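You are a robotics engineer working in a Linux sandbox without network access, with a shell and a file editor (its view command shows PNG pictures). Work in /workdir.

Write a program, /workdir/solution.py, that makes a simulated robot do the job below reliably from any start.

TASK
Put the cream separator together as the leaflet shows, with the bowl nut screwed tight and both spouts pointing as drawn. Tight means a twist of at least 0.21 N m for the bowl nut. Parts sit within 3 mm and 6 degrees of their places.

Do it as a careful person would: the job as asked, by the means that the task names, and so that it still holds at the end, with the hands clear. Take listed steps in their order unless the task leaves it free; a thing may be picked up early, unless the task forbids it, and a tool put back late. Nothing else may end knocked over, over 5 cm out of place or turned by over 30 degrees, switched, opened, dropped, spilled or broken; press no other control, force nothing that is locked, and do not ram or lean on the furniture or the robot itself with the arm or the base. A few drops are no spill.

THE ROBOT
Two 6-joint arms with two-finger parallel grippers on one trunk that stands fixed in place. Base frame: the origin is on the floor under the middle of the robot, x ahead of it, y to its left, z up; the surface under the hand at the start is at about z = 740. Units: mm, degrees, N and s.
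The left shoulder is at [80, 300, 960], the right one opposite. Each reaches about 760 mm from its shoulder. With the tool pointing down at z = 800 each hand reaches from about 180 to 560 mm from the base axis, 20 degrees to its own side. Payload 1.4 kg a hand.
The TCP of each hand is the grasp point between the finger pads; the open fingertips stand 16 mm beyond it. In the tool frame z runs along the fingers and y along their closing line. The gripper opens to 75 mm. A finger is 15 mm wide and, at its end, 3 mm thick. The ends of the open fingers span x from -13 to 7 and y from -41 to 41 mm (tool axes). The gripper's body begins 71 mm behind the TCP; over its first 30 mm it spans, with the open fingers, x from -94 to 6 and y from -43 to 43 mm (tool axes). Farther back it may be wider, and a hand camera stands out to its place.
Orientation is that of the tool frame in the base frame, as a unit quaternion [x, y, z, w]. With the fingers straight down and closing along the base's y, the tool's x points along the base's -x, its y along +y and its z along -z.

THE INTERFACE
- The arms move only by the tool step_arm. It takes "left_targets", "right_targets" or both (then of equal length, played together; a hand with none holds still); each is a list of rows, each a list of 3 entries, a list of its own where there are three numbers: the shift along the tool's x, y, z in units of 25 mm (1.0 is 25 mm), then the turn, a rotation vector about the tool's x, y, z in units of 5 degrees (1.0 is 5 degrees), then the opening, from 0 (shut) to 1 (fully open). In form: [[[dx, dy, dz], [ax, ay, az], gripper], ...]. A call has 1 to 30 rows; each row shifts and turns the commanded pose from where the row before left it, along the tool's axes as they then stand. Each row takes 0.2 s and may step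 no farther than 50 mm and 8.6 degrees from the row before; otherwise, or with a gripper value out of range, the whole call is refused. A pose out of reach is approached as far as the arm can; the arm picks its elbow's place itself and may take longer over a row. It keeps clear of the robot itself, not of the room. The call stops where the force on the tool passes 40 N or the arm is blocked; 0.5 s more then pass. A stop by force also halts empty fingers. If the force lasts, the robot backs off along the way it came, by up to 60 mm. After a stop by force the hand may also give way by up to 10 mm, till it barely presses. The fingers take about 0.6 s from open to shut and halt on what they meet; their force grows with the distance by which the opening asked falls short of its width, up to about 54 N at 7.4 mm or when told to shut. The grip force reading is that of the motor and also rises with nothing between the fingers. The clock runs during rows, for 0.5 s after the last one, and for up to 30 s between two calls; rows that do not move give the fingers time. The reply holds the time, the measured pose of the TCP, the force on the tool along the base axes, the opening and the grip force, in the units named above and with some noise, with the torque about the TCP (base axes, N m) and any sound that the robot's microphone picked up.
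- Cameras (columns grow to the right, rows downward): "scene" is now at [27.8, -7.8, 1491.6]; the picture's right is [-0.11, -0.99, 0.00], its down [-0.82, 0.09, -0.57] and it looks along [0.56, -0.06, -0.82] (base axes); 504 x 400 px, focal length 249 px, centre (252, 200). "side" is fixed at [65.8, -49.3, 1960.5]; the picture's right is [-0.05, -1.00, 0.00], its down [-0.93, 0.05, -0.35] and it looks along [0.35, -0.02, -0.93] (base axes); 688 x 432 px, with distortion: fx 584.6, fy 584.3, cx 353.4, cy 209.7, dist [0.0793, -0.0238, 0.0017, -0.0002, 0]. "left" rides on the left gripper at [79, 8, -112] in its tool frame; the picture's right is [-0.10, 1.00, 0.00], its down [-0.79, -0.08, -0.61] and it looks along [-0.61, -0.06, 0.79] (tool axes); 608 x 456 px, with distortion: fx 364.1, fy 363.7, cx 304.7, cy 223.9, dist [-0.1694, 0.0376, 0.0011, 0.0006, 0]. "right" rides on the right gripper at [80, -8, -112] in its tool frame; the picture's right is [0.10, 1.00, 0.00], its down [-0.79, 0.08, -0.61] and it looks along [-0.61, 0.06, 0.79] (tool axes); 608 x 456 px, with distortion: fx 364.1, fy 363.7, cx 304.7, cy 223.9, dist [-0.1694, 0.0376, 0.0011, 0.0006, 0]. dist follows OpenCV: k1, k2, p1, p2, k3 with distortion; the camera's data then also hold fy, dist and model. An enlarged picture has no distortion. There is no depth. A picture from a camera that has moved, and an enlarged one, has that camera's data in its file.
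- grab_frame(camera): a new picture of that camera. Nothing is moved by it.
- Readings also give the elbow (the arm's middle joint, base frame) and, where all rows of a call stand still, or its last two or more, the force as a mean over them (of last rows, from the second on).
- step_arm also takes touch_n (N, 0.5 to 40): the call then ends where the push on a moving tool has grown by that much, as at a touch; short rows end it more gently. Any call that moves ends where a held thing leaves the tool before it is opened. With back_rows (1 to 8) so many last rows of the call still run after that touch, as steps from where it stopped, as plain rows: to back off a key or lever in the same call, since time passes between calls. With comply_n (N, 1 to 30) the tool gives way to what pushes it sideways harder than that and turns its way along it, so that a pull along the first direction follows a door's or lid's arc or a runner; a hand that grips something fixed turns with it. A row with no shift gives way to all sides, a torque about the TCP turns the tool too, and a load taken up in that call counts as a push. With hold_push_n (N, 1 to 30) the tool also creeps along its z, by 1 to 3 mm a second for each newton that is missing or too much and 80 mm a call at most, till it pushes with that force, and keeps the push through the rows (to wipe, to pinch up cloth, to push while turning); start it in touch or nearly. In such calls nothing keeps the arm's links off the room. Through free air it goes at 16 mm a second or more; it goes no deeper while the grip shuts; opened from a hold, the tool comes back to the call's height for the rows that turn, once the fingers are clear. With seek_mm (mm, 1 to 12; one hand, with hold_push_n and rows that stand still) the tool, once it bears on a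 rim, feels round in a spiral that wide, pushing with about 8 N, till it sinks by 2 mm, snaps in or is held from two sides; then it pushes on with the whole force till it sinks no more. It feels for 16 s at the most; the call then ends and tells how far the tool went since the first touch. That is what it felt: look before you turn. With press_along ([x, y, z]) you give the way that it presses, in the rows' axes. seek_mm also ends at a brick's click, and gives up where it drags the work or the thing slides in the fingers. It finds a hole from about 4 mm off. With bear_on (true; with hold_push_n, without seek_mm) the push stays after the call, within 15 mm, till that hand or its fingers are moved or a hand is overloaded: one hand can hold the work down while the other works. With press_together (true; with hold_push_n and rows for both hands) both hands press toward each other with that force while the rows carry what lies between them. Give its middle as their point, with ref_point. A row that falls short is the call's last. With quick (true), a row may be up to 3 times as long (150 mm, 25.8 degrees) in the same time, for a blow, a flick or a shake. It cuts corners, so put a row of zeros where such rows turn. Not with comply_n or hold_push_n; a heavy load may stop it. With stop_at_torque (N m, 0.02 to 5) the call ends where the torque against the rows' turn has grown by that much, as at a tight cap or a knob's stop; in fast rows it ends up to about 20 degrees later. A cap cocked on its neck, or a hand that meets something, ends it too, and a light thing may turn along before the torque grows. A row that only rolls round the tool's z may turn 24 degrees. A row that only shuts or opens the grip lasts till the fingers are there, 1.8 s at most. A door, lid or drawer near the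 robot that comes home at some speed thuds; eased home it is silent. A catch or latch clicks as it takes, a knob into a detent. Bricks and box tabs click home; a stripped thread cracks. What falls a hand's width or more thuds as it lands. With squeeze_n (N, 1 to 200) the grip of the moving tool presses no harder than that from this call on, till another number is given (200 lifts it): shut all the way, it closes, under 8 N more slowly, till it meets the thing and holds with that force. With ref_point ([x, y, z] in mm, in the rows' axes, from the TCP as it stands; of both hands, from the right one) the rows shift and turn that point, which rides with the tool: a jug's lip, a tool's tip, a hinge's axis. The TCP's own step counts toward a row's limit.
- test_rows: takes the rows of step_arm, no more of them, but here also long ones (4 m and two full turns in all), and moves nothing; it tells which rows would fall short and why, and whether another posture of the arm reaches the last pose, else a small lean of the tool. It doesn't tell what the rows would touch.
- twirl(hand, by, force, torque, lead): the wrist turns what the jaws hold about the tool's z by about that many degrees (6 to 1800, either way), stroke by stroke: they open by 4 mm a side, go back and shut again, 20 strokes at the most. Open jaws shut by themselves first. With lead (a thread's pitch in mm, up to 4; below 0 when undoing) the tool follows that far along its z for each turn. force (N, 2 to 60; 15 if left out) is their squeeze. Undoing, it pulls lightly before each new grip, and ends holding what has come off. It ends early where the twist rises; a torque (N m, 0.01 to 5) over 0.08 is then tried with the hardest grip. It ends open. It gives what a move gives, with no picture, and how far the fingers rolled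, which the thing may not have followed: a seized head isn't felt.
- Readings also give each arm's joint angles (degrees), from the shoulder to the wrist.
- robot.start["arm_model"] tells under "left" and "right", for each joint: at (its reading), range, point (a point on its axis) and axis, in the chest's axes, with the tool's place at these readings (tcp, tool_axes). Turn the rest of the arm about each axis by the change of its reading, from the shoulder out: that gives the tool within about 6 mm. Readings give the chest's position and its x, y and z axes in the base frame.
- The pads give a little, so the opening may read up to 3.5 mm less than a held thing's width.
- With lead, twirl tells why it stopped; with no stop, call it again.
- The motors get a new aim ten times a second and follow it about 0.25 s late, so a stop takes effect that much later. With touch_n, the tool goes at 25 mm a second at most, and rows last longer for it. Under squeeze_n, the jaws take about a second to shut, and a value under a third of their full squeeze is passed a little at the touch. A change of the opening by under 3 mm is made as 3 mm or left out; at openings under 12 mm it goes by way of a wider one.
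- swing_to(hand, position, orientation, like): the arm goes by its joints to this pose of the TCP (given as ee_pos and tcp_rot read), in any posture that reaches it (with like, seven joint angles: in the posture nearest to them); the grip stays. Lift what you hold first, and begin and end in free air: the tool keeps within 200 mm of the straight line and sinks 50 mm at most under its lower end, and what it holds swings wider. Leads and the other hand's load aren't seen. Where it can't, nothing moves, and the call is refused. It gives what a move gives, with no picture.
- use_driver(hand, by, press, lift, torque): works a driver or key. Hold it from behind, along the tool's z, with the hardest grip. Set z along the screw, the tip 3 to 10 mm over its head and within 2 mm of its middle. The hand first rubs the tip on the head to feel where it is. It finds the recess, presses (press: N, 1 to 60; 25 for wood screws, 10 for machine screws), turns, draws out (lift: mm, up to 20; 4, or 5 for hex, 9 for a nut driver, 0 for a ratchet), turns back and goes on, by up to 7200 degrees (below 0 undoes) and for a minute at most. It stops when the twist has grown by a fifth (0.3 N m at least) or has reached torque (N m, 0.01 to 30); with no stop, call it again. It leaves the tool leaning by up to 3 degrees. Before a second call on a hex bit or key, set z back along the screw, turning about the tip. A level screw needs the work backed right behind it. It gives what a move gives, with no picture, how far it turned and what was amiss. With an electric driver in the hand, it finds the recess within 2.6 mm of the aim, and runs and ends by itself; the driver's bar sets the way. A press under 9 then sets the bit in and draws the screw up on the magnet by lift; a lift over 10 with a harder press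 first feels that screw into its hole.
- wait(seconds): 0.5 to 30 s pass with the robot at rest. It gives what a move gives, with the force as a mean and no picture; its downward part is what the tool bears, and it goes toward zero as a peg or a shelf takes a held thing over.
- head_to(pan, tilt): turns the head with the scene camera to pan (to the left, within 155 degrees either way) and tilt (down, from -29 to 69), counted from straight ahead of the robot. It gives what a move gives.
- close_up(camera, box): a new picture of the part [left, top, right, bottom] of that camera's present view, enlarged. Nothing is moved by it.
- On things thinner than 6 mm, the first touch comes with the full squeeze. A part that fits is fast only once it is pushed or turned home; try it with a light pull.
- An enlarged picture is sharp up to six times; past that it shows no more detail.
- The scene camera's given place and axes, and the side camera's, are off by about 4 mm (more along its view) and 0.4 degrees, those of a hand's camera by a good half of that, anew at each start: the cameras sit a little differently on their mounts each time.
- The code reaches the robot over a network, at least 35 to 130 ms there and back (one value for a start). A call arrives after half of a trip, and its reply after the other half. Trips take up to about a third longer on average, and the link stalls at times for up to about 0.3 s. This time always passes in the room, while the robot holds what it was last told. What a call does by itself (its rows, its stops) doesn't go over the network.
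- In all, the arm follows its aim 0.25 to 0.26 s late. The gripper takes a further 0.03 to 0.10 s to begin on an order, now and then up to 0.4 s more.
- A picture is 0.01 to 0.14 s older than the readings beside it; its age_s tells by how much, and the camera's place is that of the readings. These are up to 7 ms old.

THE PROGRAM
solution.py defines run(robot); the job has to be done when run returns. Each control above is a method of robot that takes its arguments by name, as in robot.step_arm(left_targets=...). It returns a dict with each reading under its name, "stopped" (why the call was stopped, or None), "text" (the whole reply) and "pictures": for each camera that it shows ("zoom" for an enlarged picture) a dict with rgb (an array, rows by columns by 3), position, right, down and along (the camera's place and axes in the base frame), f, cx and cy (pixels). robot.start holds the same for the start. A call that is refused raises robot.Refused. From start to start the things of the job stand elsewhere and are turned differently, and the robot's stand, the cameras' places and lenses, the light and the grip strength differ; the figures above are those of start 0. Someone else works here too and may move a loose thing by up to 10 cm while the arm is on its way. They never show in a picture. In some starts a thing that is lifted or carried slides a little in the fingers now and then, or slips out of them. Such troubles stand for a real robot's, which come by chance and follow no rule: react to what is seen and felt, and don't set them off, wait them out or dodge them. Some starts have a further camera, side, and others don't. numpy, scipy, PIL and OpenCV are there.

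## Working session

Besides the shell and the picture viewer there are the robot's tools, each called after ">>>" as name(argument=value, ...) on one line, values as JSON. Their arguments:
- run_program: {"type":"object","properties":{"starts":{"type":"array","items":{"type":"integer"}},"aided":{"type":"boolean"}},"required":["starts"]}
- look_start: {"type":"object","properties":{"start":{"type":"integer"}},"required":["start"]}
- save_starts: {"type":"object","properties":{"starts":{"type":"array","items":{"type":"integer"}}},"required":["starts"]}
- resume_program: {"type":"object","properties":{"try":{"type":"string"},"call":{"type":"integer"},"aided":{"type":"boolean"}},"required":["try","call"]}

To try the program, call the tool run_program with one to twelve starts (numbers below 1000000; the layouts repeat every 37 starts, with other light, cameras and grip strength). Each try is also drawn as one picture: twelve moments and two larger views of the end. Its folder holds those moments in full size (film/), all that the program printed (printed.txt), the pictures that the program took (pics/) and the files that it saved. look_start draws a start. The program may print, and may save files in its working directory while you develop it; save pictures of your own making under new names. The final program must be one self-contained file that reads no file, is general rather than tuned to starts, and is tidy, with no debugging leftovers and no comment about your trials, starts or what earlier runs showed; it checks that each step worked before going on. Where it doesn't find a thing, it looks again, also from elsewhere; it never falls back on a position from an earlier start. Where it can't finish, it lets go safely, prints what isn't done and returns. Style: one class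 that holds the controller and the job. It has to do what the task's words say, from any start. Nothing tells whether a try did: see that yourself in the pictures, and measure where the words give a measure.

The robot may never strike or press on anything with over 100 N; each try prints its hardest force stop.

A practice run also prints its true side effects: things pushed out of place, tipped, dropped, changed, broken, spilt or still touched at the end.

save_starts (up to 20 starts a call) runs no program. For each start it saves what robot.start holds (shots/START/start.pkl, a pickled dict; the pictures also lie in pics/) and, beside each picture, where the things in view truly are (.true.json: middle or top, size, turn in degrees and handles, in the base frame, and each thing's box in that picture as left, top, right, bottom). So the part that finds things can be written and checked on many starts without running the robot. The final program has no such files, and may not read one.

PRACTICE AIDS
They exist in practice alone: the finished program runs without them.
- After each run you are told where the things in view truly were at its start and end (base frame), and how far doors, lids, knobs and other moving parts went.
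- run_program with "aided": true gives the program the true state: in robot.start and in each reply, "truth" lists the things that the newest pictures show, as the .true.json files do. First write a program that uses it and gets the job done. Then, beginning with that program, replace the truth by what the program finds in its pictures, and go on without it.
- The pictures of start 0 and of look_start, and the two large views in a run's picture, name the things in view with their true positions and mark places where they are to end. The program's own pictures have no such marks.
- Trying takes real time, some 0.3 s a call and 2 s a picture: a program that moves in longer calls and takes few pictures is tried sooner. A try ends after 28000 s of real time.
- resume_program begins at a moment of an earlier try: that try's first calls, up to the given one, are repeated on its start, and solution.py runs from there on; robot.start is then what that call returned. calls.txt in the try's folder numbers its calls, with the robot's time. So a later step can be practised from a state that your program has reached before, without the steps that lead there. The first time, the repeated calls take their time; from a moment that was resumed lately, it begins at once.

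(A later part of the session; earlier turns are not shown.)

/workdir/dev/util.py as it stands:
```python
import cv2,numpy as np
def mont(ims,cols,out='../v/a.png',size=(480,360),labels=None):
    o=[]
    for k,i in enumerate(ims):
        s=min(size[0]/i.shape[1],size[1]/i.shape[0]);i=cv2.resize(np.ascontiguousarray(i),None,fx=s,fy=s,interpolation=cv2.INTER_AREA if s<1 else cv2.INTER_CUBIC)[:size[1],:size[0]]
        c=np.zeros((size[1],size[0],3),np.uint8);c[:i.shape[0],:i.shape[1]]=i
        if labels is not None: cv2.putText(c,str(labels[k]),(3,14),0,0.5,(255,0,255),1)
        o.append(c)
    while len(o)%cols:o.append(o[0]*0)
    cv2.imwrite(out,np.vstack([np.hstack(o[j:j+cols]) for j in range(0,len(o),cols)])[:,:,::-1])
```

```bash
cd /workdir/dev; cat > pm.py <<'E'
import cv2,glob,sys
from util import mont
d='/workdir/runs/%s/pics/'%sys.argv[1]
ns=eval(sys.argv[2])
ims=[cv2.imread(glob.glob(d+'%03d_*.png'%n)[0])[...,::-1] for n in ns]
k=int(sys.argv[3]) if len(sys.argv)>3 else 4
mont(ims,k,size=(1520//k,1140//k),labels=ns)
E
python pm.py 028_start34 '[943,944,961,962,975,976,981,982,994,995,1012,1013,1032,1033,1046,1047]'
```

```text
(no output)
```

View /workdir/v/a.png

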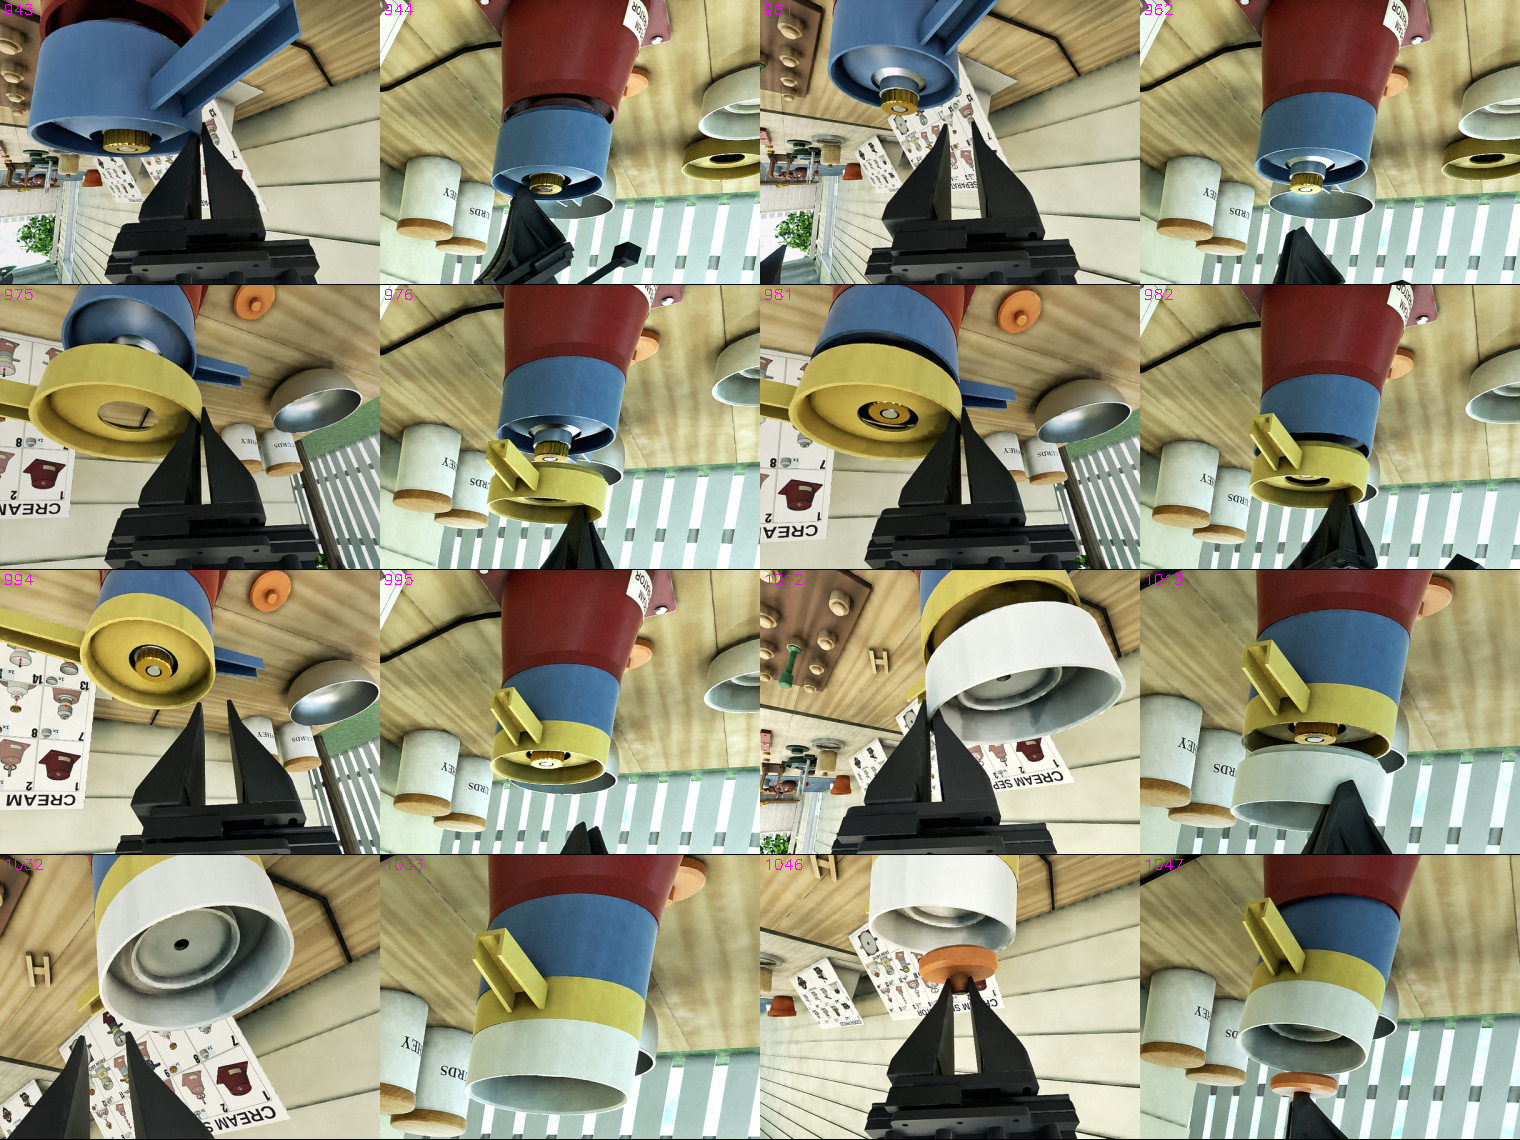

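```bash
cd /workdir/dev; python pm.py 028_start34 '[1035,1044,1047,1058]' 2; sed -n '976,993p' ../runs/028_start34/calls.txt | awk '{printf "%s:%s:%s ", $1,$2,substr($4,1,2)}'; cat ../runs/028_start34/pics/1035_zoom.json;  cat ../runs/028_start34/pics/1044_zoom.json; cat ../runs/028_start34/pics/1046_zoom.json
```

```text
976:1345.8:st 977:1345.8:cl 978:1345.9:cl 979:1351.5:st 980:1351.6:cl 981:1353.4:st 982:1354.1:st 983:1354.9:st 984:1356.3:st 985:1357.1:st 986:1359.3:st 987:1360.0:st 988:1361.8:st 989:1361.9:cl 990:1366.5:st 991:1366.6:cl 992:1366.7:cl 993:1370.5:st {"position": [377.4, 316.7, 850.0], "right": [0.8135, 0.5721, 0.1052], "down": [-0.0304, -0.1388, 0.9899], "along": [0.5809, -0.8084, -0.0955], "f": 598.6, "cx": 323.7, "cy": 414.8, "age_s": 0.024}{"position": [393.5, 290.3, 819.8], "right": [0.8176, 0.5672, 0.0988], "down": [-0.0271, -0.1336, 0.9907], "along": [0.5751, -0.8126, -0.0939], "f": 644.9, "cx": 308.9, "cy": 314.5, "age_s": 0.039}{"position": [380.8, 107.8, 1042.7], "right": [0.5793, 0.8125, 0.0651], "down": [0.0305, -0.1013, 0.9944], "along": [0.8146, -0.5741, -0.0834], "f": 311.6, "cx": 320.1, "cy": 233.8, "age_s": 0.036}
```

View /workdir/v/a.png

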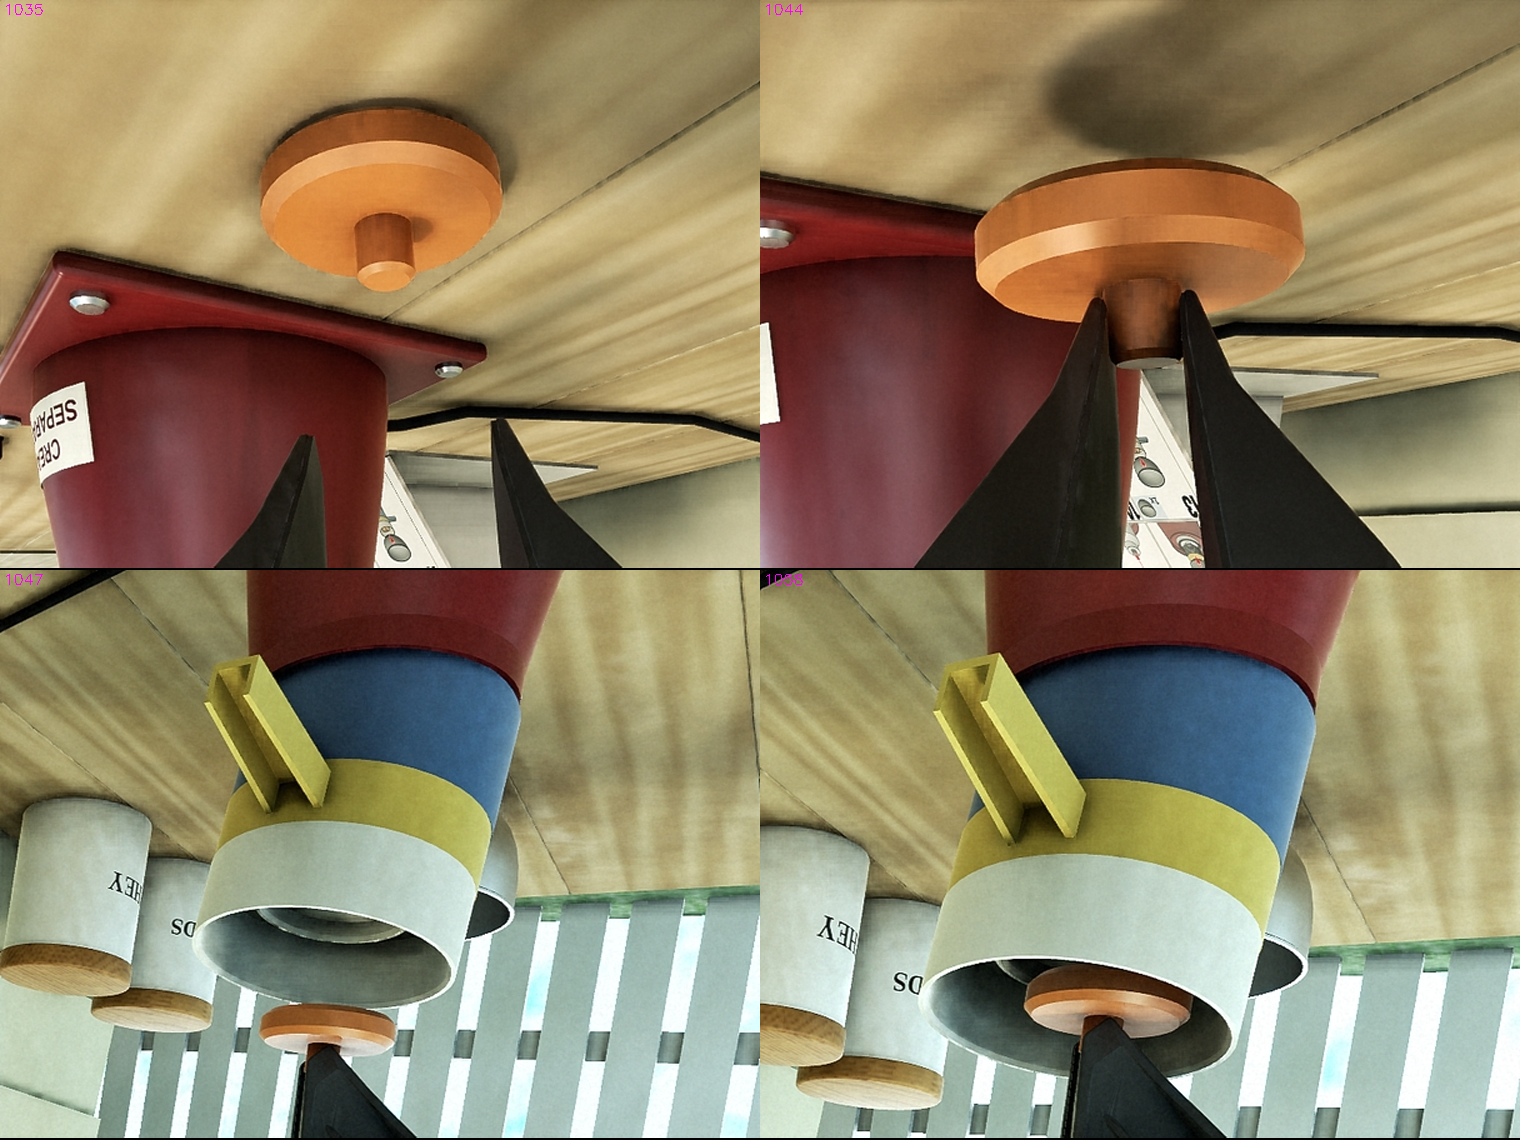

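```bash
cd /workdir; cat src/b_shapes.py
```

```text
# ------------------------------------------------------------------ shapes

TABLE = 740.0
PERCH = {"disc": 23, "neck": 23, "ring": 9, "plug": 16}
PEGS = np.array([(x, y, 0) for x in (-41, 41) for y in (123, 41, -41, -123)])
PARTS = ("bottom", "ring", "cone") + ("disc",) * 7 + ("neck", "hood", "nut", "milk", "cream", "chamber", "float", "tank", "plug")
SEARCH_ORDER = ("tank", "milk", "cream", "chamber", "float", "plug", "disc", "neck", "bottom", "hood", "cone", "ring", "nut")
FINGERS = {"finger+": 0.5, "finger-": -0.5}
# The tilt at which a part rests on its side, where that is not a right angle.
LYING = {"bottom": 113, "cone": 113, "neck": 122}
POINTED = {"base": 16, "rest": 90, "milk": 180, "cream": 180}


def box(x, y, z):
    return np.array(list(product(x, y, z)), float)


def polyline(*points):
    return list(zip(points, points[1:]))


def rectangle(x, y, z):
    return polyline((x[0], y[0], z), (x[1], y[0], z), (x[1], y[1], z), (x[0], y[1], z), (x[0], y[0], z))


def shape(colour, profile=(), smooth=(), lines=(), blocks=(), patches=()):
    """A turned profile (radius, height), with straight edges and convex blocks added.

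    The profile runs anticlockwise; its corners listed in smooth show no edge.
    Patches are points on the blocks that show the colour too.
    """
    profile = np.array(profile, float).reshape(-1, 2)
    corners = np.vstack([np.c_[side * profile[:, 0], 0 * profile[:, 0], profile[:, 1]] for side in (1, -1)] + list(blocks))
    middle = (corners.min(0) + corners.max(0)) / 2
    return Record(colour=colour, profile=profile, smooth=smooth, lines=np.array(lines, float).reshape(-1, 2, 3),
                  blocks=blocks, hulls=[np.unique(ConvexHull(block).equations.round(5), axis=0) for block in blocks],
                  patches=np.reshape(patches, (-1, 3)), middle=middle, bound=norm(corners - middle, axis=1).max(),
                  radius=profile[:, 0].max(initial=0), height=corners[:, 2].max())


def cup(colour, height, inside, **extras):
    """One of the parts that stack on the base's rim."""
    wall = [(47.8, 0), (49.6, 0), (52, 3.1), (52, 6.5), (56, 6.5), (56, height), (54.2, height), (52.4, height - 2.1)]
    return shape(colour, wall + inside + [(47.8, 0)], smooth=(0, 6), **extras)


def spout(colour, height, inside, root, tip):
    """A cup with a channel along x, given by the height of its underside at its root and tip."""
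    def along(y, z):
        return np.r_[box([55], y, root + np.array(z)), box([122.3], y, tip + np.array(z))]

    lines = [along([side * y], [z]) for side in (1, -1) for y, z in ((9, 0), (9, 16), (6.8, 16))]
    lines += [box([122.3], [9 * side], (tip, tip + 16)) for side in (1, -1)]
    blocks = [along((-8.9, 8.9), (0.1, 2)), along((6.9, 8.9), (0.1, 15.9)), along((-6.9, -8.9), (0.1, 15.9))]
    patches = [np.linspace(*along([side * y], [z]), 8)[1:] for side in (1, -1) for y, z in ((9.2, 8), (6.6, 9), (2, 2.3))]
    return cup(colour, height, inside, lines=lines, blocks=blocks, patches=patches)


def finger(side):
    """A finger, with its pad in the plane y = 0."""
    mirror = np.array([1, side, 1])
    tip, waist = box((-4.5, 6.5), (0, 3.3), [15.8]), box((-33, 6.5), (1, 8.2), [-13])
    knee, root = box((-62, 6.5), (2, 18.2), [-37]), box((-94, 6.5), (3, 25), (-53, -70))
    lines = [((6.5, 3.8, 12), (6.5, 7.6, -10)), ((6.5, 10.3, -18), (6.5, 21.95, -46)),
             ((-6.5, 0, 13), (-14, 0, 5)), ((-24, 0.55, -5), (-44, 2.05, -24))]
    return shape("black", lines=np.array(lines) * mirror,
                 blocks=[np.r_[a, b] * mirror for a, b in polyline(tip, waist, knee, root)])


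SHAPES = {
    "base": shape("red", [(0, 0), (70, 7.6), (57, 100), (56.9, 111.5), (54, 111.6), (52.5, 109.5), (52.5, 99.5), (12, 99.6),
                          (12.2, 105.6), (6.4, 105.6), (6.5, 112.8), (3.3, 118.4), (0, 120)], smooth=(2,),
                  lines=rectangle((-79.7, 79.7), (-79.7, 79.7), 5.6), blocks=[box((-79, 79), (-79, 79), (0, 5))]),
    "bottom": shape("steel", [(0, 0), (34.9, 0.1), (35.1, 10.3), (33.5, 10.2), (31.9, 8.7), (31.8, 4.5), (10.9, 4.4), (10.9, 16.4),
                              (7, 16.5), (7, 77), (5.4, 79.5), (0, 79.5)], smooth=(3,)),
    "ring": shape("black", [(27.2, 0), (30.3, 0), (30.9, 0.6), (31, 3.2), (30.3, 4), (27.2, 4), (26.5, 3.3), (26.5, 0.6), (27.2, 0)],
                  smooth=(0, 1, 4, 5, 8)),
    "cone": shape("white", [(22, 0), (24.25, 0.3), (15.1, 8), (10.6, 8), (10.6, 32.5), (8.3, 38.5), (7.3, 38.4), (7.4, 6), (22, 0)],
                  smooth=(0, 2, 5, 7, 8)),
    "disc": shape("steel", [(24, 0), (26, 0.6), (15.4, 9.8), (10.9, 9.8), (10.9, 8), (15, 8), (24, 0)], smooth=(0, 4, 5, 6)),
    "neck": shape("brass", [(24, 0), (26, 0.6), (15.4, 9.8), (13.5, 9.8), (13.6, 20.6), (10.9, 20.6), (10.8, 8), (15, 8), (24, 0)],
                  smooth=(0, 7, 8)),
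    "hood": shape("steel", [(29, 0), (31.3, 0.2), (31.4, 34.3), (17.5, 46.7), (17.6, 58), (7.3, 58.4), (7.3, 55), (15, 55), (15, 45),
                            (29, 33), (29, 0)], smooth=(0, 6, 7, 8, 9, 10)),
    "nut": shape("brass", [(7.2, 0), (15.7, 0.3), (15.9, 10.5), (14.9, 11.6), (7.2, 11.6), (7.2, 0)], smooth=(0, 5)),
    "milk": spout("blue", 58.5, [(52.6, 41), (24.5, 54.6), (25, 51.7), (48, 40.3)], 38, 31.2),
    "cream": spout("yellow", 33.5, [(52.6, 14.5), (21.7, 19.5), (21.8, 17), (48, 13)], 12, 3.1),
    "chamber": cup("white", 42.6, [(52.6, 9.3), (34, 9.3), (34, 18.5), (31, 18.5), (31, 9.3), (4.3, 9.3), (4.5, 6.5), (48, 6.5)]),
    "float": shape("orange", [(0, 0), (26.4, 0), (29, 2.6), (29, 9.6), (26, 12.6), (7, 12.6), (7, 24.6), (5.5, 26.1), (0, 26.1)]),
    "tank": shape("steel", [(47.8, 0), (49.6, 0), (52, 3.1), (52, 6.5), (56.2, 6.5), (65.1, 12.3), (73.8, 21.3), (80.9, 33), (85.3, 48),
                            (86.7, 63), (86.5, 81.5), (87.6, 82.3), (87.6, 83.9), (85.1, 84), (84.5, 63), (79, 34), (66, 14.5), (56, 9),
                            (9.6, 9), (9.5, 26.8), (7.6, 26.5), (5.7, 25), (5.7, 6), (48, 6), (47.8, 0)],
                  smooth=(0, 4, 5, 6, 7, 8, 9, 14, 15, 16, 17, 21)),
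    "plug": shape("green", [(0, 0), (3.5, 0), (5.5, 4), (5.5, 17), (10, 17), (10, 18.8), (4.4, 22.9), (4.5, 67.4), (9, 71.5),
                            (9, 89.5), (0, 90)]),
    "rack": shape(None, [(12, 12), (12, 34), (6.5, 34), (6.5, 12)],
                  blocks=[box((-80, 80), (-162, 162), (0, 12))] + [peg + box((-6, 6), (-6, 6), (12, 37)) for peg in PEGS]),
    "rest": shape(None, lines=rectangle((-37, 37), (9, 16), 9) + rectangle((-37, 37), (-16, -9), 9),
                  blocks=[box((-37, 37), (-16, 16), (0, 8.8))]),
    "finger+": finger(1),
    "finger-": finger(-1),
    "stand": shape(None, blocks=[box((-100, 169), (-429, 429), (700, 854))]),
    "shoulder": shape(None, [(0, -200), (88, -200), (88, 75), (0, 75)]),
    "palm": shape(None, blocks=[box((-94, 6.5), (-43, 43), (-64, -200))]),
}


def depth(form, turn, point=(0, 0, 0)):
    """How far a shape that is turned so reaches below a point of it."""
    return turn[2, :3] @ point - (form.profile @ (-norm(turn[:2, 2]), turn[2, 2])).min()


def attitudes(kind):
    """Turns that cover all the ways in which a kind of part can lie, most finely those on its side."""
    tips = [(tip, 23) for tip in range(0, 91 if kind in ("ring", "nut") else 181, 15)] + [(LYING.get(kind, 90), 59)]
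    if kind in POINTED:
        tips = [(tip, 15) for tip in (0, 20, 45, 90, 160, 180)]
    return [rot(tip * rot(direction * UP)[:, 1]) @ rot(spin * UP) for tip, count in tips
            for direction in np.linspace(0, 360, int(count * np.sin(np.radians(tip))) + 1, endpoint=False)
            for spin in range(0, 360, 20 if kind in POINTED else 360)]


def tipped(form, ground, heading, tip):
    """The pose of a shape over a spot on the ground that it touches, tipped toward a heading."""
    turn = rot(tip * rot(heading * UP)[:, 1])
    return pose(ground - np.r_[form.middle[2] * turn[:2, 2], -depth(form, turn)], turn)


def safe_tip(form):
    """How far a shape may be tipped and yet surely fall back on its foot."""
    return np.degrees(np.arctan2(form.profile[1, 0], surface(form, 100)[:, 2].mean())) - 18


def outline(form, eye, step):
    """Points, tangents and surface normals along a shape's edges and its silhouette from an eye."""
    rows = [np.zeros((0, 9))]
    sides = np.diff(form.profile, axis=0)
    normals = unit(sides[:, ::-1] * (1, -1))
    facing = np.arctan2(eye[1], eye[0])

    def turned(angle, *sections):
        return [np.c_[r * np.cos(angle), r * np.sin(angle), z + 0 * angle] for r, z in sections]

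    for i, corner in enumerate(form.profile):
        if corner[0] > 1 and i not in form.smooth:
            angle = facing + np.linspace(0, 2 * np.pi, int(np.clip(2 * np.pi * corner[0] / step, 10, 120)), endpoint=False)
            point, normal = turned(angle, corner, unit(normals[max(i - 1, 0):i + 1].sum(0)))
            rows.append(np.c_[point, -np.sin(angle), np.cos(angle), 0 * angle, normal])
    for corner, side, normal in zip(form.profile, sides, normals):
        if normal[0] > 0.01 and norm(side) > 2.5:
            cosine = (corner[0] - normal[1] * (eye[2] - corner[1]) / normal[0]) / max(norm(eye[:2]), 1e-6)
            if abs(cosine) < 1:
                count = int(max(1, 1.5 * norm(side) / step))
                section = corner + np.outer(np.tile(np.arange(count) + 0.5, 2) / count, side)
                angle = facing + np.arccos(cosine) * np.repeat((1, -1), count)
                rows.append(np.hstack(turned(angle, section.T, unit(side), normal)))
    for start, end in form.lines:
        count = int(max(1, norm(end - start) / step))
        point = start + np.outer((np.arange(count) + 0.5) / count, end - start)
        rows.append(np.c_[point, np.tile(unit(end - start), (count, 1)), 15 * unit(eye - point)])
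    return np.split(np.vstack(rows), 3, axis=1)


def surface(form, count):
    """Points spread evenly over the turned surface, just outside it."""
    sides = np.diff(form.profile, axis=0)
    area = np.r_[0, np.cumsum(norm(sides, axis=1) * (form.profile[1:, 0] + form.profile[:-1, 0]))]
    along = np.interp((np.arange(count) + 0.5) / count * area[-1], area, np.arange(len(area)))
    index = along.astype(int)
    r, z = (form.profile[index] + sides[index] * (along % 1)[:, None] + 0.2 * unit(sides[index, ::-1] * (1, -1))).T
    angle = 2.39996 * np.arange(count)
    return np.r_[np.c_[r * np.cos(angle), r * np.sin(angle), z], form.patches]


def hides(form, eye, points):
    """Which points a shape hides from an eye, all in the shape's frame."""
    hidden = np.zeros(len(points), bool)
    rays = unit(eye - points)
    near = np.flatnonzero(norm(np.cross(form.middle - points, rays), axis=1) < form.bound + 1)
    if len(near) and len(form.profile):
        (px, py, pz), (dx, dy, dz) = points[near].T[..., None], rays[near].T[..., None]
        (r0, z0), (dr, rise) = form.profile[:-1].T, np.diff(form.profile, axis=0).T
        rise = np.where(abs(rise) < 0.01, 0.01, rise)
        radius, growth = r0 + dr / rise * (pz - z0), dr / rise * dz
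        a, b, c = dx**2 + dy**2 - growth**2, px * dx + py * dy - radius * growth, px**2 + py**2 - radius**2
        square = b * b - a * c
        for sign in (1, -1):
            way = (sign * np.sqrt(abs(square)) - b) / (a + 1e-12)
            hidden[near] |= ((square > 0) & (way > 0.05) & (abs((pz + way * dz - z0) / rise - 0.5) <= 0.5)
                             & (way < norm(eye - points[near], axis=1)[:, None])).any(1)
    for hull in form.hulls if len(near) else ():
        here, there = points[near] @ hull[:, :3].T + hull[:, 3], hull[:, :3] @ eye + hull[:, 3]
        way = here / (here - there + 1e-12)
        hidden[near] |= np.where(here > there, way, 0).max(1, initial=0) < np.where(here < there, way, 1).min(1, initial=1)
    return hidden


def distance(form, points):
    """The distance of points from a shape's surface; at its blocks a lower bound."""
    gaps = [(points @ hull[:, :3].T + hull[:, 3]).max(1) for hull in form.hulls]
    if len(form.profile):
        (r0, z0), (dr, dz) = form.profile[:-1].T, np.diff(form.profile, axis=0).T
        r, z = np.hypot(points[:, :1], points[:, 1:2]) - r0, points[:, 2:] - z0
        share = np.clip((r * dr + z * dz) / (dr**2 + dz**2), 0, 1)
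        inside = (((z >= 0) != (z >= dz)) & ((z * dr - r * dz) * dz > 0)).sum(1) % 2
        gaps.append(np.hypot(r - share * dr, z - share * dz).min(1) * (1 - 2 * inside))
    return np.min(gaps, axis=0)
```

```bash
cd /workdir; cat src/e_see.py; for s in 33 35 36; do tail -n 75 runs/028_start$s/calls.txt | awk '{printf "%s", substr($4,1,1)}'; echo; done; cat dev/cups.py
```

```text
Trouble = RuntimeError


class Assembler:
    """The controller of both arms and the job."""

    def __init__(self, robot):
        cv2.setNumThreads(1)
        self.robot = robot
        self.reply = robot.start
        self.lenses = dict(robot.start["pictures"])
        self.wood, self.cache = {}, {}
        self.things, self.stack = [], []
        self.fixtures = [body("stand", np.eye(4))] + [body("shoulder", pose(SHOULDER[hand])) for hand in HANDS]
        self.base = self.first_view = None
        self.tried, self.inspected = [], []
        self.scene_error = unknown([0.4] * 3 + [4, 4, 8])
        self.arms = {}
        for hand in HANDS:
            angles = read_joints(self.reply, hand)
            self.arms[hand] = Record(
                angles=angles, command=angles.copy(), play=np.zeros(6), lash=np.zeros(6), opening=SPAN,
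                zero=unknown([0.7, 0.7, 0.7, 3.5, 3.5, 3.5]), sag=unknown([0, 0.01, 0.01, 0.08, 0.2, 0.1]),
                root=unknown([0.6, 1.2, 0.1, 14, 10, 8]), mount=unknown([0.25] * 3 + [2, 2, 4]), slack=self.fresh_slack(),
                grip=[body(kind, np.eye(4), hand=hand) for kind in ("finger+", "finger-", "palm")])

    # -------------------------------------------------------------- frames
    # Each comes with its terms: the unknowns it depends on, and their world twists.

    @staticmethod
    def fresh_slack():
        """The part of the joints' errors that changes from one posture to the next."""
        return unknown([0.08, 0.05, 0.07, 0.12, 0.15, 0.08])

    def posture(self, hand):
        arm = self.arms[hand]
        return Record(angles=arm.angles + BACKLASH * arm.lash, load=gravity(chain(hand, arm.angles)),
                      slack=arm.slack, opening=self.reply[hand + "_opening"])

    def root(self, hand):
        return pose(SHOULDER[hand]) @ nudge(self.arms[hand].root.value) @ pose(-SHOULDER[hand])

    def true_chain(self, hand, angles, load):
        """The true frames of the joints and the tool at given readings."""
        arm = self.arms[hand]
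        return self.root(hand) @ chain(hand, angles + arm.zero.value + (FLEX + arm.sag.value) * load)

    def tool_frame(self, hand, posture):
        arm, frames = self.arms[hand], self.true_chain(hand, posture.angles + posture.slack.value, posture.load)
        twists = joint_twists(frames)
        return frames[-1], [(arm.zero, twists), (arm.sag, twists * posture.load), (posture.slack, twists),
                            (arm.root, local_twists(pose(SHOULDER[hand])))]

    def camera_frame(self, view):
        if view.camera == "scene":
            left, _, right = np.linalg.svd(np.c_[view.lens["right"], view.lens["down"], view.lens["along"]])
            camera = pose(view.lens["position"], left @ right) @ nudge(self.scene_error.value)
            return camera, [(self.scene_error, local_twists(camera))]
        tool, terms = self.tool_frame(view.camera, view.postures[view.camera])
        mount = self.arms[view.camera].mount
        camera = tool @ MOUNT[view.camera] @ nudge(mount.value)
        return camera, terms + [(mount, local_twists(camera))]

    def thing_frame(self, view, thing):
        if not thing.hand:
            return placed(thing), []
        tool, terms = self.tool_frame(thing.hand, view.postures[thing.hand])
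        slide = FINGERS.get(thing.kind, 0) * view.postures[thing.hand].opening
        return tool @ pose((0, slide, 0)) @ placed(thing), terms

    def seen_from(self, view, camera, thing):
        """A thing's pose in the frame of a camera."""
        return inv(camera) @ self.thing_frame(view, thing)[0]

    def tool(self, hand):
        return self.tool_frame(hand, self.posture(hand))[0]

    def where(self, thing):
        return self.tool(thing.hand) @ placed(thing) if thing.hand else placed(thing)

    def believe(self, thing, place):
        """Take a thing to have a pose, as surely as its last one; a held thing turns about the finger pads."""
        if thing.hand:
            locate(thing, inv(self.tool(thing.hand)) @ place, thing.change.spread, thing.way.point)
        else:
            locate(thing, place, thing.change.spread)

    # -------------------------------------------------------------- looking

    def view_of(self, camera, lens, near=False):
        postures = {hand: self.posture(hand) for hand in HANDS}
        return Record(camera=camera, lens=lens, postures=postures, wood=self.wood.get(camera), near=near, marks=[])

    def filtered(self, view, function, *arguments):
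        """A function of a view's picture; the latest results are kept."""
        key = (id(view), function, arguments)
        self.cache[key] = self.cache.pop(key, None) or (view, function(view.lens["rgb"], *arguments))
        if len(self.cache) > 12:
            del self.cache[next(iter(self.cache))]
        return self.cache[key][1]

    def wide_view(self, camera):
        """A whole picture; the table's wood in it is the reference for colours."""
        self.lenses[camera] = self.robot.grab_frame(camera=camera)["pictures"][camera]
        view = self.view_of(camera, self.lenses[camera])
        eye = self.camera_frame(view)[0]
        table = apply(inv(eye), grid(range(300, 700, 16), range(-500, 500, 16), [TABLE]))
        table = table[self.visible(view, eye, table)]
        if len(table) > 60 or view.wood is None:
            pixels = project(view.lens, table) if len(table) else grid(range(0, 400, 9), range(0, 150, 9))
            view.wood = self.wood[camera] = tuple(np.median(sample(tones(view.lens["rgb"], 12), pixels[None])[0], axis=0))
        return view

    def close_view(self, camera, centre, radius):
        """An enlarged picture of a ball in space."""
        lens = self.lenses[camera]
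        eye = self.camera_frame(self.view_of(camera, lens))[0]
        point = apply(inv(eye), centre)
        size = np.array(lens["rgb"].shape[1::-1])
        half = size * np.clip(radius * lens["f"] / max(point[2], 1) / size[1], 1 / 11, 0.48)
        middle = np.clip(project(lens, point), half, size - half)
        reply = self.robot.close_up(camera=camera, box=np.r_[middle - half, middle + half].round().astype(int).tolist())
        return self.view_of(camera, reply["pictures"]["zoom"], camera in HANDS)

    def table_view(self):
        """One sharp picture of the whole table, joined from enlarged pictures of the scene camera."""
        wide = self.wide_view("scene")
        lens, size = wide.lens, np.array(wide.lens["rgb"].shape[1::-1])
        corners = project(lens, apply(inv(self.camera_frame(wide)[0]), box((170, 800), (-680, 680), (TABLE, TABLE + 60))))
        low, high = np.maximum(corners.min(0), 0).astype(int), np.minimum(corners.max(0), size).astype(int)
        gain = 900 / lens["f"]
        joined = dict(lens, f=900.0, fy=900.0, dist=None, cx=float((lens["cx"] - low[0]) * gain), cy=float((lens["cy"] - low[1]) * gain))
        joined["rgb"] = np.zeros((*((high - low) * gain).astype(int)[::-1], 3), np.uint8)
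        counts = np.ceil((high - low) * gain / size).astype(int)
        tile = (high - low) / counts
        for index in grid(*map(range, counts)):
            edges = np.r_[np.maximum(low + index * tile - 3, 0), np.minimum(low + (index + 1) * tile + 3, size)]
            zoom = self.robot.close_up(camera="scene", box=edges.astype(int).tolist())["pictures"]["zoom"]
            scale = joined["f"] / zoom["f"]
            shift = [joined[c] - 0.5 - scale * (zoom[c] - 0.5) for c in ("cx", "cy")]
            cv2.warpAffine(zoom["rgb"], np.c_[scale * np.eye(2), shift], joined["rgb"].shape[1::-1], joined["rgb"],
                           cv2.INTER_LINEAR, cv2.BORDER_TRANSPARENT)
        return self.view_of("scene", joined)

    def visible(self, view, camera, points, thing=None, alone=False):
        """Which points, given in the camera's frame, can be seen; alone, only the thing itself hides any."""
        shown = in_picture(view.lens, points) | alone
        blockers = [] if alone else without(self.things + self.arms["left"].grip + self.arms["right"].grip, thing)
        if thing is not None and thing.kind not in FINGERS:
            blockers.append(thing)
        for other in blockers[::-1]:
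            back = inv(self.seen_from(view, camera, other))
            shown[shown] = ~hides(other.form, back[:3, 3], apply(back, points[shown]))
        return shown

    def edges_of(self, view, camera, thing, count, alone=False):
        """About so many points on a thing's edges, less the hidden ones."""
        relative = self.seen_from(view, camera, thing)
        middle = apply(relative, thing.form.middle)
        scale = view.lens["f"] / max(middle[2], 40)
        if not in_picture(view.lens, middle, -(thing.form.bound + 80 * alone) * scale):
            return None
        length = 2 * np.pi * np.delete(thing.form.profile[:, 0], thing.form.smooth).sum()
        points, tangents, normals = outline(thing.form, inv(relative)[:3, 3], max(length / count, 5 / scale))
        shown = self.visible(view, camera, apply(relative, points + 0.15 * normals), thing, alone)
        return Record(thing=thing, points=points[shown], tangents=tangents[shown], scale=scale) if shown.sum() >= 8 else None

    # -------------------------------------------------------------- fitting

    def match(self, view, things, reach, shift=(0, 0, 0)):
        """Note the picture's edges within a reach (mm) of the edges of the things, or of the things shifted."""
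        camera = inv(pose(shift)) @ self.camera_frame(view)[0]
        things = [thing for thing in things if thing.kind not in FINGERS or thing.hand == view.camera]
        marks = [mark for mark in (self.edges_of(view, camera, thing, 450) for thing in things) if mark]
        for mark in marks:
            mark.pixels, mark.normals = across(view.lens, self.seen_from(view, camera, mark.thing), mark.points, mark.tangents)
            span = int(max(2, reach * mark.scale))
            mark.offsets, mark.strengths = find_edges(self.filtered(view, tones), mark.pixels, mark.normals, span)
        return marks

    def refine(self, views, free, width):
        """One robust least-squares step of the free unknowns; edges count within about a width (mm)."""
        ends = np.cumsum([len(block.value) for block in free])
        columns = {id(block): slice(end - len(block.value), end) for block, end in zip(free, ends)}
        matrix = np.diag(np.concatenate([block.spread**-2.0 for block in free]))
        pull = -matrix @ np.concatenate([block.value for block in free])

        def spanned(terms):
            twists = np.zeros((6, ends[-1]))
            for block, part in terms:
                if id(block) in columns:
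                    twists[:, columns[id(block)]] = part
            return twists

        for view in views:
            camera, camera_terms = self.camera_frame(view)
            for mark in view.marks:
                place, terms = self.thing_frame(view, mark.thing)
                twists = spanned(terms + [(mark.thing.change, local_twists(place @ inv(mark.thing.offset)))]) - spanned(camera_terms)
                points = apply(inv(camera) @ place, mark.points)
                moved = ((project(view.lens, points + 0.01 * np.eye(4, 3)[:, None]) - mark.pixels) * mark.normals).sum(2)
                slope = (moved[:3] - moved[3]).T @ camera[:3, :3].T / 0.01
                misses, sigma = mark.offsets - moved[3, :, None], max(0.5, width * mark.scale)
                trust = mark.strengths / (mark.strengths + 0.12) / (1 + (misses / sigma) ** 2) ** 2
                weight = trust.max(1) / (0.5**2 + (0.1 * mark.scale) ** 2) * min(1, 40 / len(points))
                rows = np.c_[np.cross(apply(camera, points), slope), slope]
                growth = slope @ (camera[:3, :3] @ points.mean(0)) * EDGE_BIAS / mark.thing.form.bound
                weighted = rows * weight[:, None]
                weighted -= np.outer(weight * growth, growth @ weighted) / (1 + weight @ growth**2)
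                matrix += twists.T @ (rows.T @ weighted @ twists)
                pull += misses[np.arange(len(points)), trust.argmax(1)] @ weighted @ twists
        change = np.linalg.solve(matrix, pull)
        for block in free:
            block.value = block.value + change[columns[id(block)]]

    def fit(self, views, things, free=None, reach=3.0, earlier=()):
        """Fit unknowns to the things' edges in the views; unless given, the things' poses and the arms' slack."""
        if free is None:
            free = [thing.change for thing in things] + [view.postures[view.camera].slack for view in views if view.camera in HANDS]
        for span, widths in ((reach, reach * np.array([0.7, 0.5, 0.35, 0.25])), (2, (1, 0.7, 0.5, 0.4, 0.3, 0.3))):
            for view in views:
                view.marks = self.match(view, things, span)
            for width in widths:
                self.refine([*views, *earlier], free, width)

    def likeness(self, view, thing, shifts=np.zeros((1, 3)), step=1.0):
        """How well the picture shows a thing at each shift from its pose, for shifts a step apart."""
        camera, alone = self.camera_frame(view)[0], abs(shifts).max() > 30
        relative, mark = self.seen_from(view, camera, thing), self.edges_of(view, camera, thing, 200, alone)
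        if mark is None:
            return np.zeros(len(shifts))
        shifts = np.float32(shifts @ camera[:3, :3])[:, None]
        score = np.ones(len(shifts))
        if thing.form.colour:
            skin = apply(relative, surface(thing.form, 90))
            skin = np.float32(skin[self.visible(view, camera, skin, thing, alone)])
            if len(skin) < 4:
                return np.zeros(len(shifts))
            field = self.filtered(view, colour_field, thing.form.colour, view.wood, view.near)
            score = sample(field, project(view.lens, skin + shifts)).mean(1)
            score = np.sqrt(score) * (score > 0.2)
        likely = np.flatnonzero(score)
        nx, ny = across(view.lens, relative, mark.points, mark.tangents)[1].T
        wanted = np.float32(np.c_[nx * nx - ny * ny, 2 * nx * ny]).ravel() / (len(nx) + 4)
        points = np.float32(apply(relative, mark.points))
        for start in range(0, len(likely), 400):
            field, some = self.filtered(view, edge_field, max(1, round(0.55 * step * mark.scale))), likely[start:start + 400]
            score[some] *= sample(field, project(view.lens, points + shifts[some])).reshape(len(some), -1) @ wanted
        return score
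ssssssssssssssccsscsssssssscsccsssccsssssssssssssssccssssccssssccsssccscccc
ssssssssssssccscsssssssscsccssssccssssssssssssssssssccssssccsssccsssccscccc
sssssssssscssccssssssccsssssssssssssssccssssccsssccsssccssssccssssssccscccc
from off import *
import sys,re
def track(d,names=('milk spout','cream spout','float chamber','float','milk tank')):
    A=Assembler.__new__(Assembler);last={};o=[];thaw(A,snaps(RD(d))[0][2])
    ax=np.array([round(spot(A.base)[0]/50)*50,round((spot(A.base)[1]-30)/50)*50+30])
    ev=[(int(l.split()[0][1:]),' '.join(l.split()[2:4])) for l in open(RD(d)+'/log.txt') if re.match(r'#\d+ \d+s +(grip|align|lower|let_go|press_home|centre|aim)',l)]
    for m,tr,held in loads(RD(d)+'/truth.pkl'):
        ch=[]
        for t in tr or []:
            if t['name'] in names:
                f=foot(t);p=np.r_[f[:2]-ax,t['yaw']*('spout' in t['name'])];k=t['name'].split()[0 if 'spout' in t['name'] else -1]
                if norm(p[:2])<10 and k not in held and norm(p-last.get(k,99))>.7:last[k]=p;ch.append('%s %s'%(k[:2],','.join('%.0f'%x for x in (p if p[2] else p[:2]))))
        if ch:o.append('#%d %s: '%(m,[e for n,e in ev if n<m][-1].replace(' right','').replace(' left',''))+'; '.join(ch))
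    print(d,' | '.join(o))
for s in eval(sys.argv[2]):track((int(sys.argv[1]),s))
```

```bash
cd /workdir/dev; for s in 25 3 27 28 29 30 31 32; do grep ' stack ' ../runs/026_start$s/log.txt | tail -n 4 | sed 's/.*\] mi/mi/' | cut -c1-130 | sed -n '1p;4p'; NB=1 python cups.py 26 "($s,)" | cut -c1-600; done; cat dry.py
```

```text
mi [-0.1  0.3] 2.9 cr [-1.1  0.1] 0.0 ch [-2.8 -0.3] fl [ 0.  -1.4] ta [ 0.7 -1.3]
mi [-0.4 -0.1] 1.6 cr [ 0.1 -0.5] 0.3 ch [ 0.2 -0.9] fl [ 0.  -1.4] ta [ 0.3 -2.2] pl [-0.  -0.3]
(26, 25) #829 let_go milk: mi 1,0,88 | #863 let_go cream: cr 1,0,-90 | #897 let_go chamber: cr 1,-1,-90; ch 0,-1 | #964 let_go float: fl 2,1 | #1002 let_go tank: ch 2,-1; fl 3,0 | #1039 centre plug: cr 0,0,-90; ch -1,0; fl -1,3 | #1044 centre plug: ch -1,1 | #1050 centre plug: mi -0,1,88; cr -2,1,-90; ch -3,2; fl -3,4 | #1057 let_go plug: cr 0,0,-90; ch 1,-1; fl 1,1
mi [ 0.4 -0.2] 0.4 cr [0.9 0.5] -0.2 ch [1.2 1.6] fl [1.1 0.9] ta [0.9 1. ]
mi [0.9 0.7] 0.1 cr [1.  1.4] 0.4 ch [1.2 2.5] fl [1.1 0.9] ta [ 0.8 -0.5] pl [-0.7 -1.6]
(26, 3) #748 let_go milk: mi -1,-1,89 | #791 let_go cream: mi 1,0,90; cr 1,-1,-89 | #819 let_go chamber: cr 1,-0,-89; ch 2,0 | #856 let_go float: fl 2,-1 | #891 let_go tank: ch 1,1; fl 2,0
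mi [ 0.4 -1. ] 1.4 cr [0.5 0.4] 0.1 ch [ 1.6 -2.2] fl [ 1.  -0.5] ta [ 3.3 -0.2]
mi [ 0.8 -0.7] 1.0 cr [1.1 1. ] 0.2 ch [ 2.2 -1.5] fl [ 1.  -0.5] ta [ 3.5 -0.7] pl [2.1 0.6]
(26, 27) #839 let_go milk: mi 0,-1,-166 | #875 let_go milk: mi 1,0,88 | #910 let_go cream: cr 1,0,-90 | #935 let_go chamber: ch 2,-1 | #964 let_go float: fl 1,-1 | #1003 let_go tank: cr 2,0,-90; ch 3,0; fl 2,0
mi [-0.1 -0.1] 0.6 cr [-0.3  0.9] 0.1 ch [-0.   1.8] fl [-1.   0.6] ta [1.2 1.4]
mi [0.2 0.1] 0.7 cr [0.  1.4] 0.1 ch [0.8 1.7] fl [-1.   0.6] ta [-0.2 -0.9] pl [-0.5  1.2]
(26, 28) #784 let_go milk: mi 1,-1,90 | #824 let_go cream: mi 0,-1,90; cr -1,-1,-89 | #856 let_go chamber: ch -1,0 | #890 let_go float: fl 0,0 | #970 centre plug: cr -1,-0,-89; ch 0,1 | #976 centre plug: cr 0,0,-90; fl 1,1 | #982 centre plug: mi 1,0,90; cr 1,1,-90; ch 1,2; fl 2,1
mi [-0.1 -0.1] 0.8 cr [0.5 0.8] 0.1 ch [1.  1.8] fl [ 0.7 -1. ] ta [-0.2 -0.6]
mi [-0.  0.] 0.9 cr [0.3 0.8] 0.6 ch [0.7 1.8] fl [ 0.7 -1. ] ta [ 0.4 -1.8] pl [0.2 1. ]
(26, 29) #739 let_go milk: mi 0,-1,89 | #774 let_go cream: cr 1,0,-90 | #803 let_go chamber: cr 1,-1,-90; ch 2,-1 | #842 let_go float: fl 1,-2 | #968 let_go tank: cr 0,1,-90; ch 1,1; fl 0,1 | #1010 centre plug: cr -1,0,-90; ch -1,0; fl -2,-1 | #1016 centre plug: cr 0,1,-90; ch 1,1; fl 0,1
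mi [-0.3 -0.1] 0.5 cr [0.3 0.9] 0.0 ch [1.  1.5] fl [0.2 0.8] ta [-0.2 -2.1]
mi [-0.3  0.2] 0.6 cr [0.6 0.6] -0.1 ch [1.2 1.1] fl [0.2 0.8] ta [ 1.5 -1.5] pl [1.4 0.4]
(26, 30) #829 let_go milk: mi 0,-0,78 | #862 let_go milk: mi 0,1,89 | #903 let_go cream: mi -1,0,89; cr 1,-1 | #920 grip cream: mi 0,0,89 | #936 let_go cream: mi -1,0,89; cr -1,2,-90 | #993 let_go chamber: cr 0,2,-90; ch 0,1 | #1029 let_go float: fl 2,1 | #1093 let_go tank: mi 0,0,89; cr 1,-1,-90; ch 1,-1; fl 3,-1 | #1133 centre plug: mi -1,-1,89; cr -1,-1,-90; ch -2,-2; fl -2,-2 | #1139 centre plug: cr 1,-1,-90; ch 2,0; fl 2,-1
mi [-0.1 -0.3] -0.1 cr [1.1 0.9] -0.1 ch [1.7 0.8] fl [0.8 0.1] ta [ 1.4 -0.9]
mi [ 0.9 -0.4] -0.5 cr [1.5 0.6] -0.1 ch [ 2.3 -0.9] fl [0.8 0.1] ta [ 1.6 -2.9] pl [ 1.  -1.2]
(26, 31) #731 let_go milk: mi 1,0,90 | #766 let_go cream: cr 1,-1,-90 | #828 let_go chamber: ch 1,-1 | #868 let_go float: fl 3,0 | #908 align tank: ch 2,0; fl 4,0 | #925 align tank: cr 3,-0,-91; ch 3,0; fl 5,1 | #945 let_go tank: cr 2,0,-90; ch 3,-1; fl 1,-1
mi [-0.5  0.3] 1.3 cr [-0.  -1.2] -0.1 ch [ 1.  -1.7] fl [ 0.3 -0.7] ta [ 1.4 -1.9]
mi [-0.3 -1.1] -0.1 cr [ 0.5 -0.6] 0.1 ch [ 1.  -2.2] fl [ 0.3 -0.7] ta [ 1.6 -1.3] pl [ 0.1 -1.3]
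(26, 32) #795 let_go milk: mi -1,0,89 | #824 let_go cream: mi -1,-1,89; cr 0,-2,-90 | #852 let_go chamber: ch 0,-2 | #892 let_go float: cr 0,-1,-90; ch 0,-1; fl 1,1 | #973 centre plug: cr 0,-2,-90; ch 1,-1; fl 2,0
import sys,os,pickle;sys.path.insert(0,'/workdir')
from solution import *
st=pickle.load(open('/workdir/shots/0/start.pkl','rb'));os.makedirs('/tmp/dry',exist_ok=True);os.chdir('/tmp/dry')
class R:
    start=st;Refused=KeyError
    T={h:forward(h,read_joints(st,h)) for h in HANDS};g={h:75 for h in HANDS};warned=0
    def wait(s,**k):
        r=dict(st,stopped=None)
        for h in HANDS:
            a=inverse(h,s.T[h]);r[h+'_ee_pos']=s.T[h][:3,3];r[h+'_tcp_rot']=Rotation.from_matrix(s.T[h][:3,:3]).as_quat();r[h+'_joint angles']=np.insert(a*JOINT_SIGN[h]+JOINT_ZERO,2,0);r[h+'_opening']=s.g[h]
            if ((a<JOINT_LOW-3)|(a>JOINT_HIGH+3)).any() and s.warned<8:s.warned+=1;print('limit',h,a,s.T[h][:3,3])
        return r
    def step_arm(s,**k):
        for h in HANDS:
            for d,w,g in k.get(h+'_targets',[]):
                assert norm(d)<=2 and norm(w)<=1.72;s.T[h]=s.T[h]@pose(np.array(d)*25,np.array(w)*5);s.g[h]=g*75
        return s.wait()
    def grab_frame(s,camera):return st
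    def close_up(s,camera,box):
        assert box[2]>box[0] and box[3]>box[1];return {'pictures':{'zoom':st['pictures'][camera]}}
run(R());print('dry ok')
```

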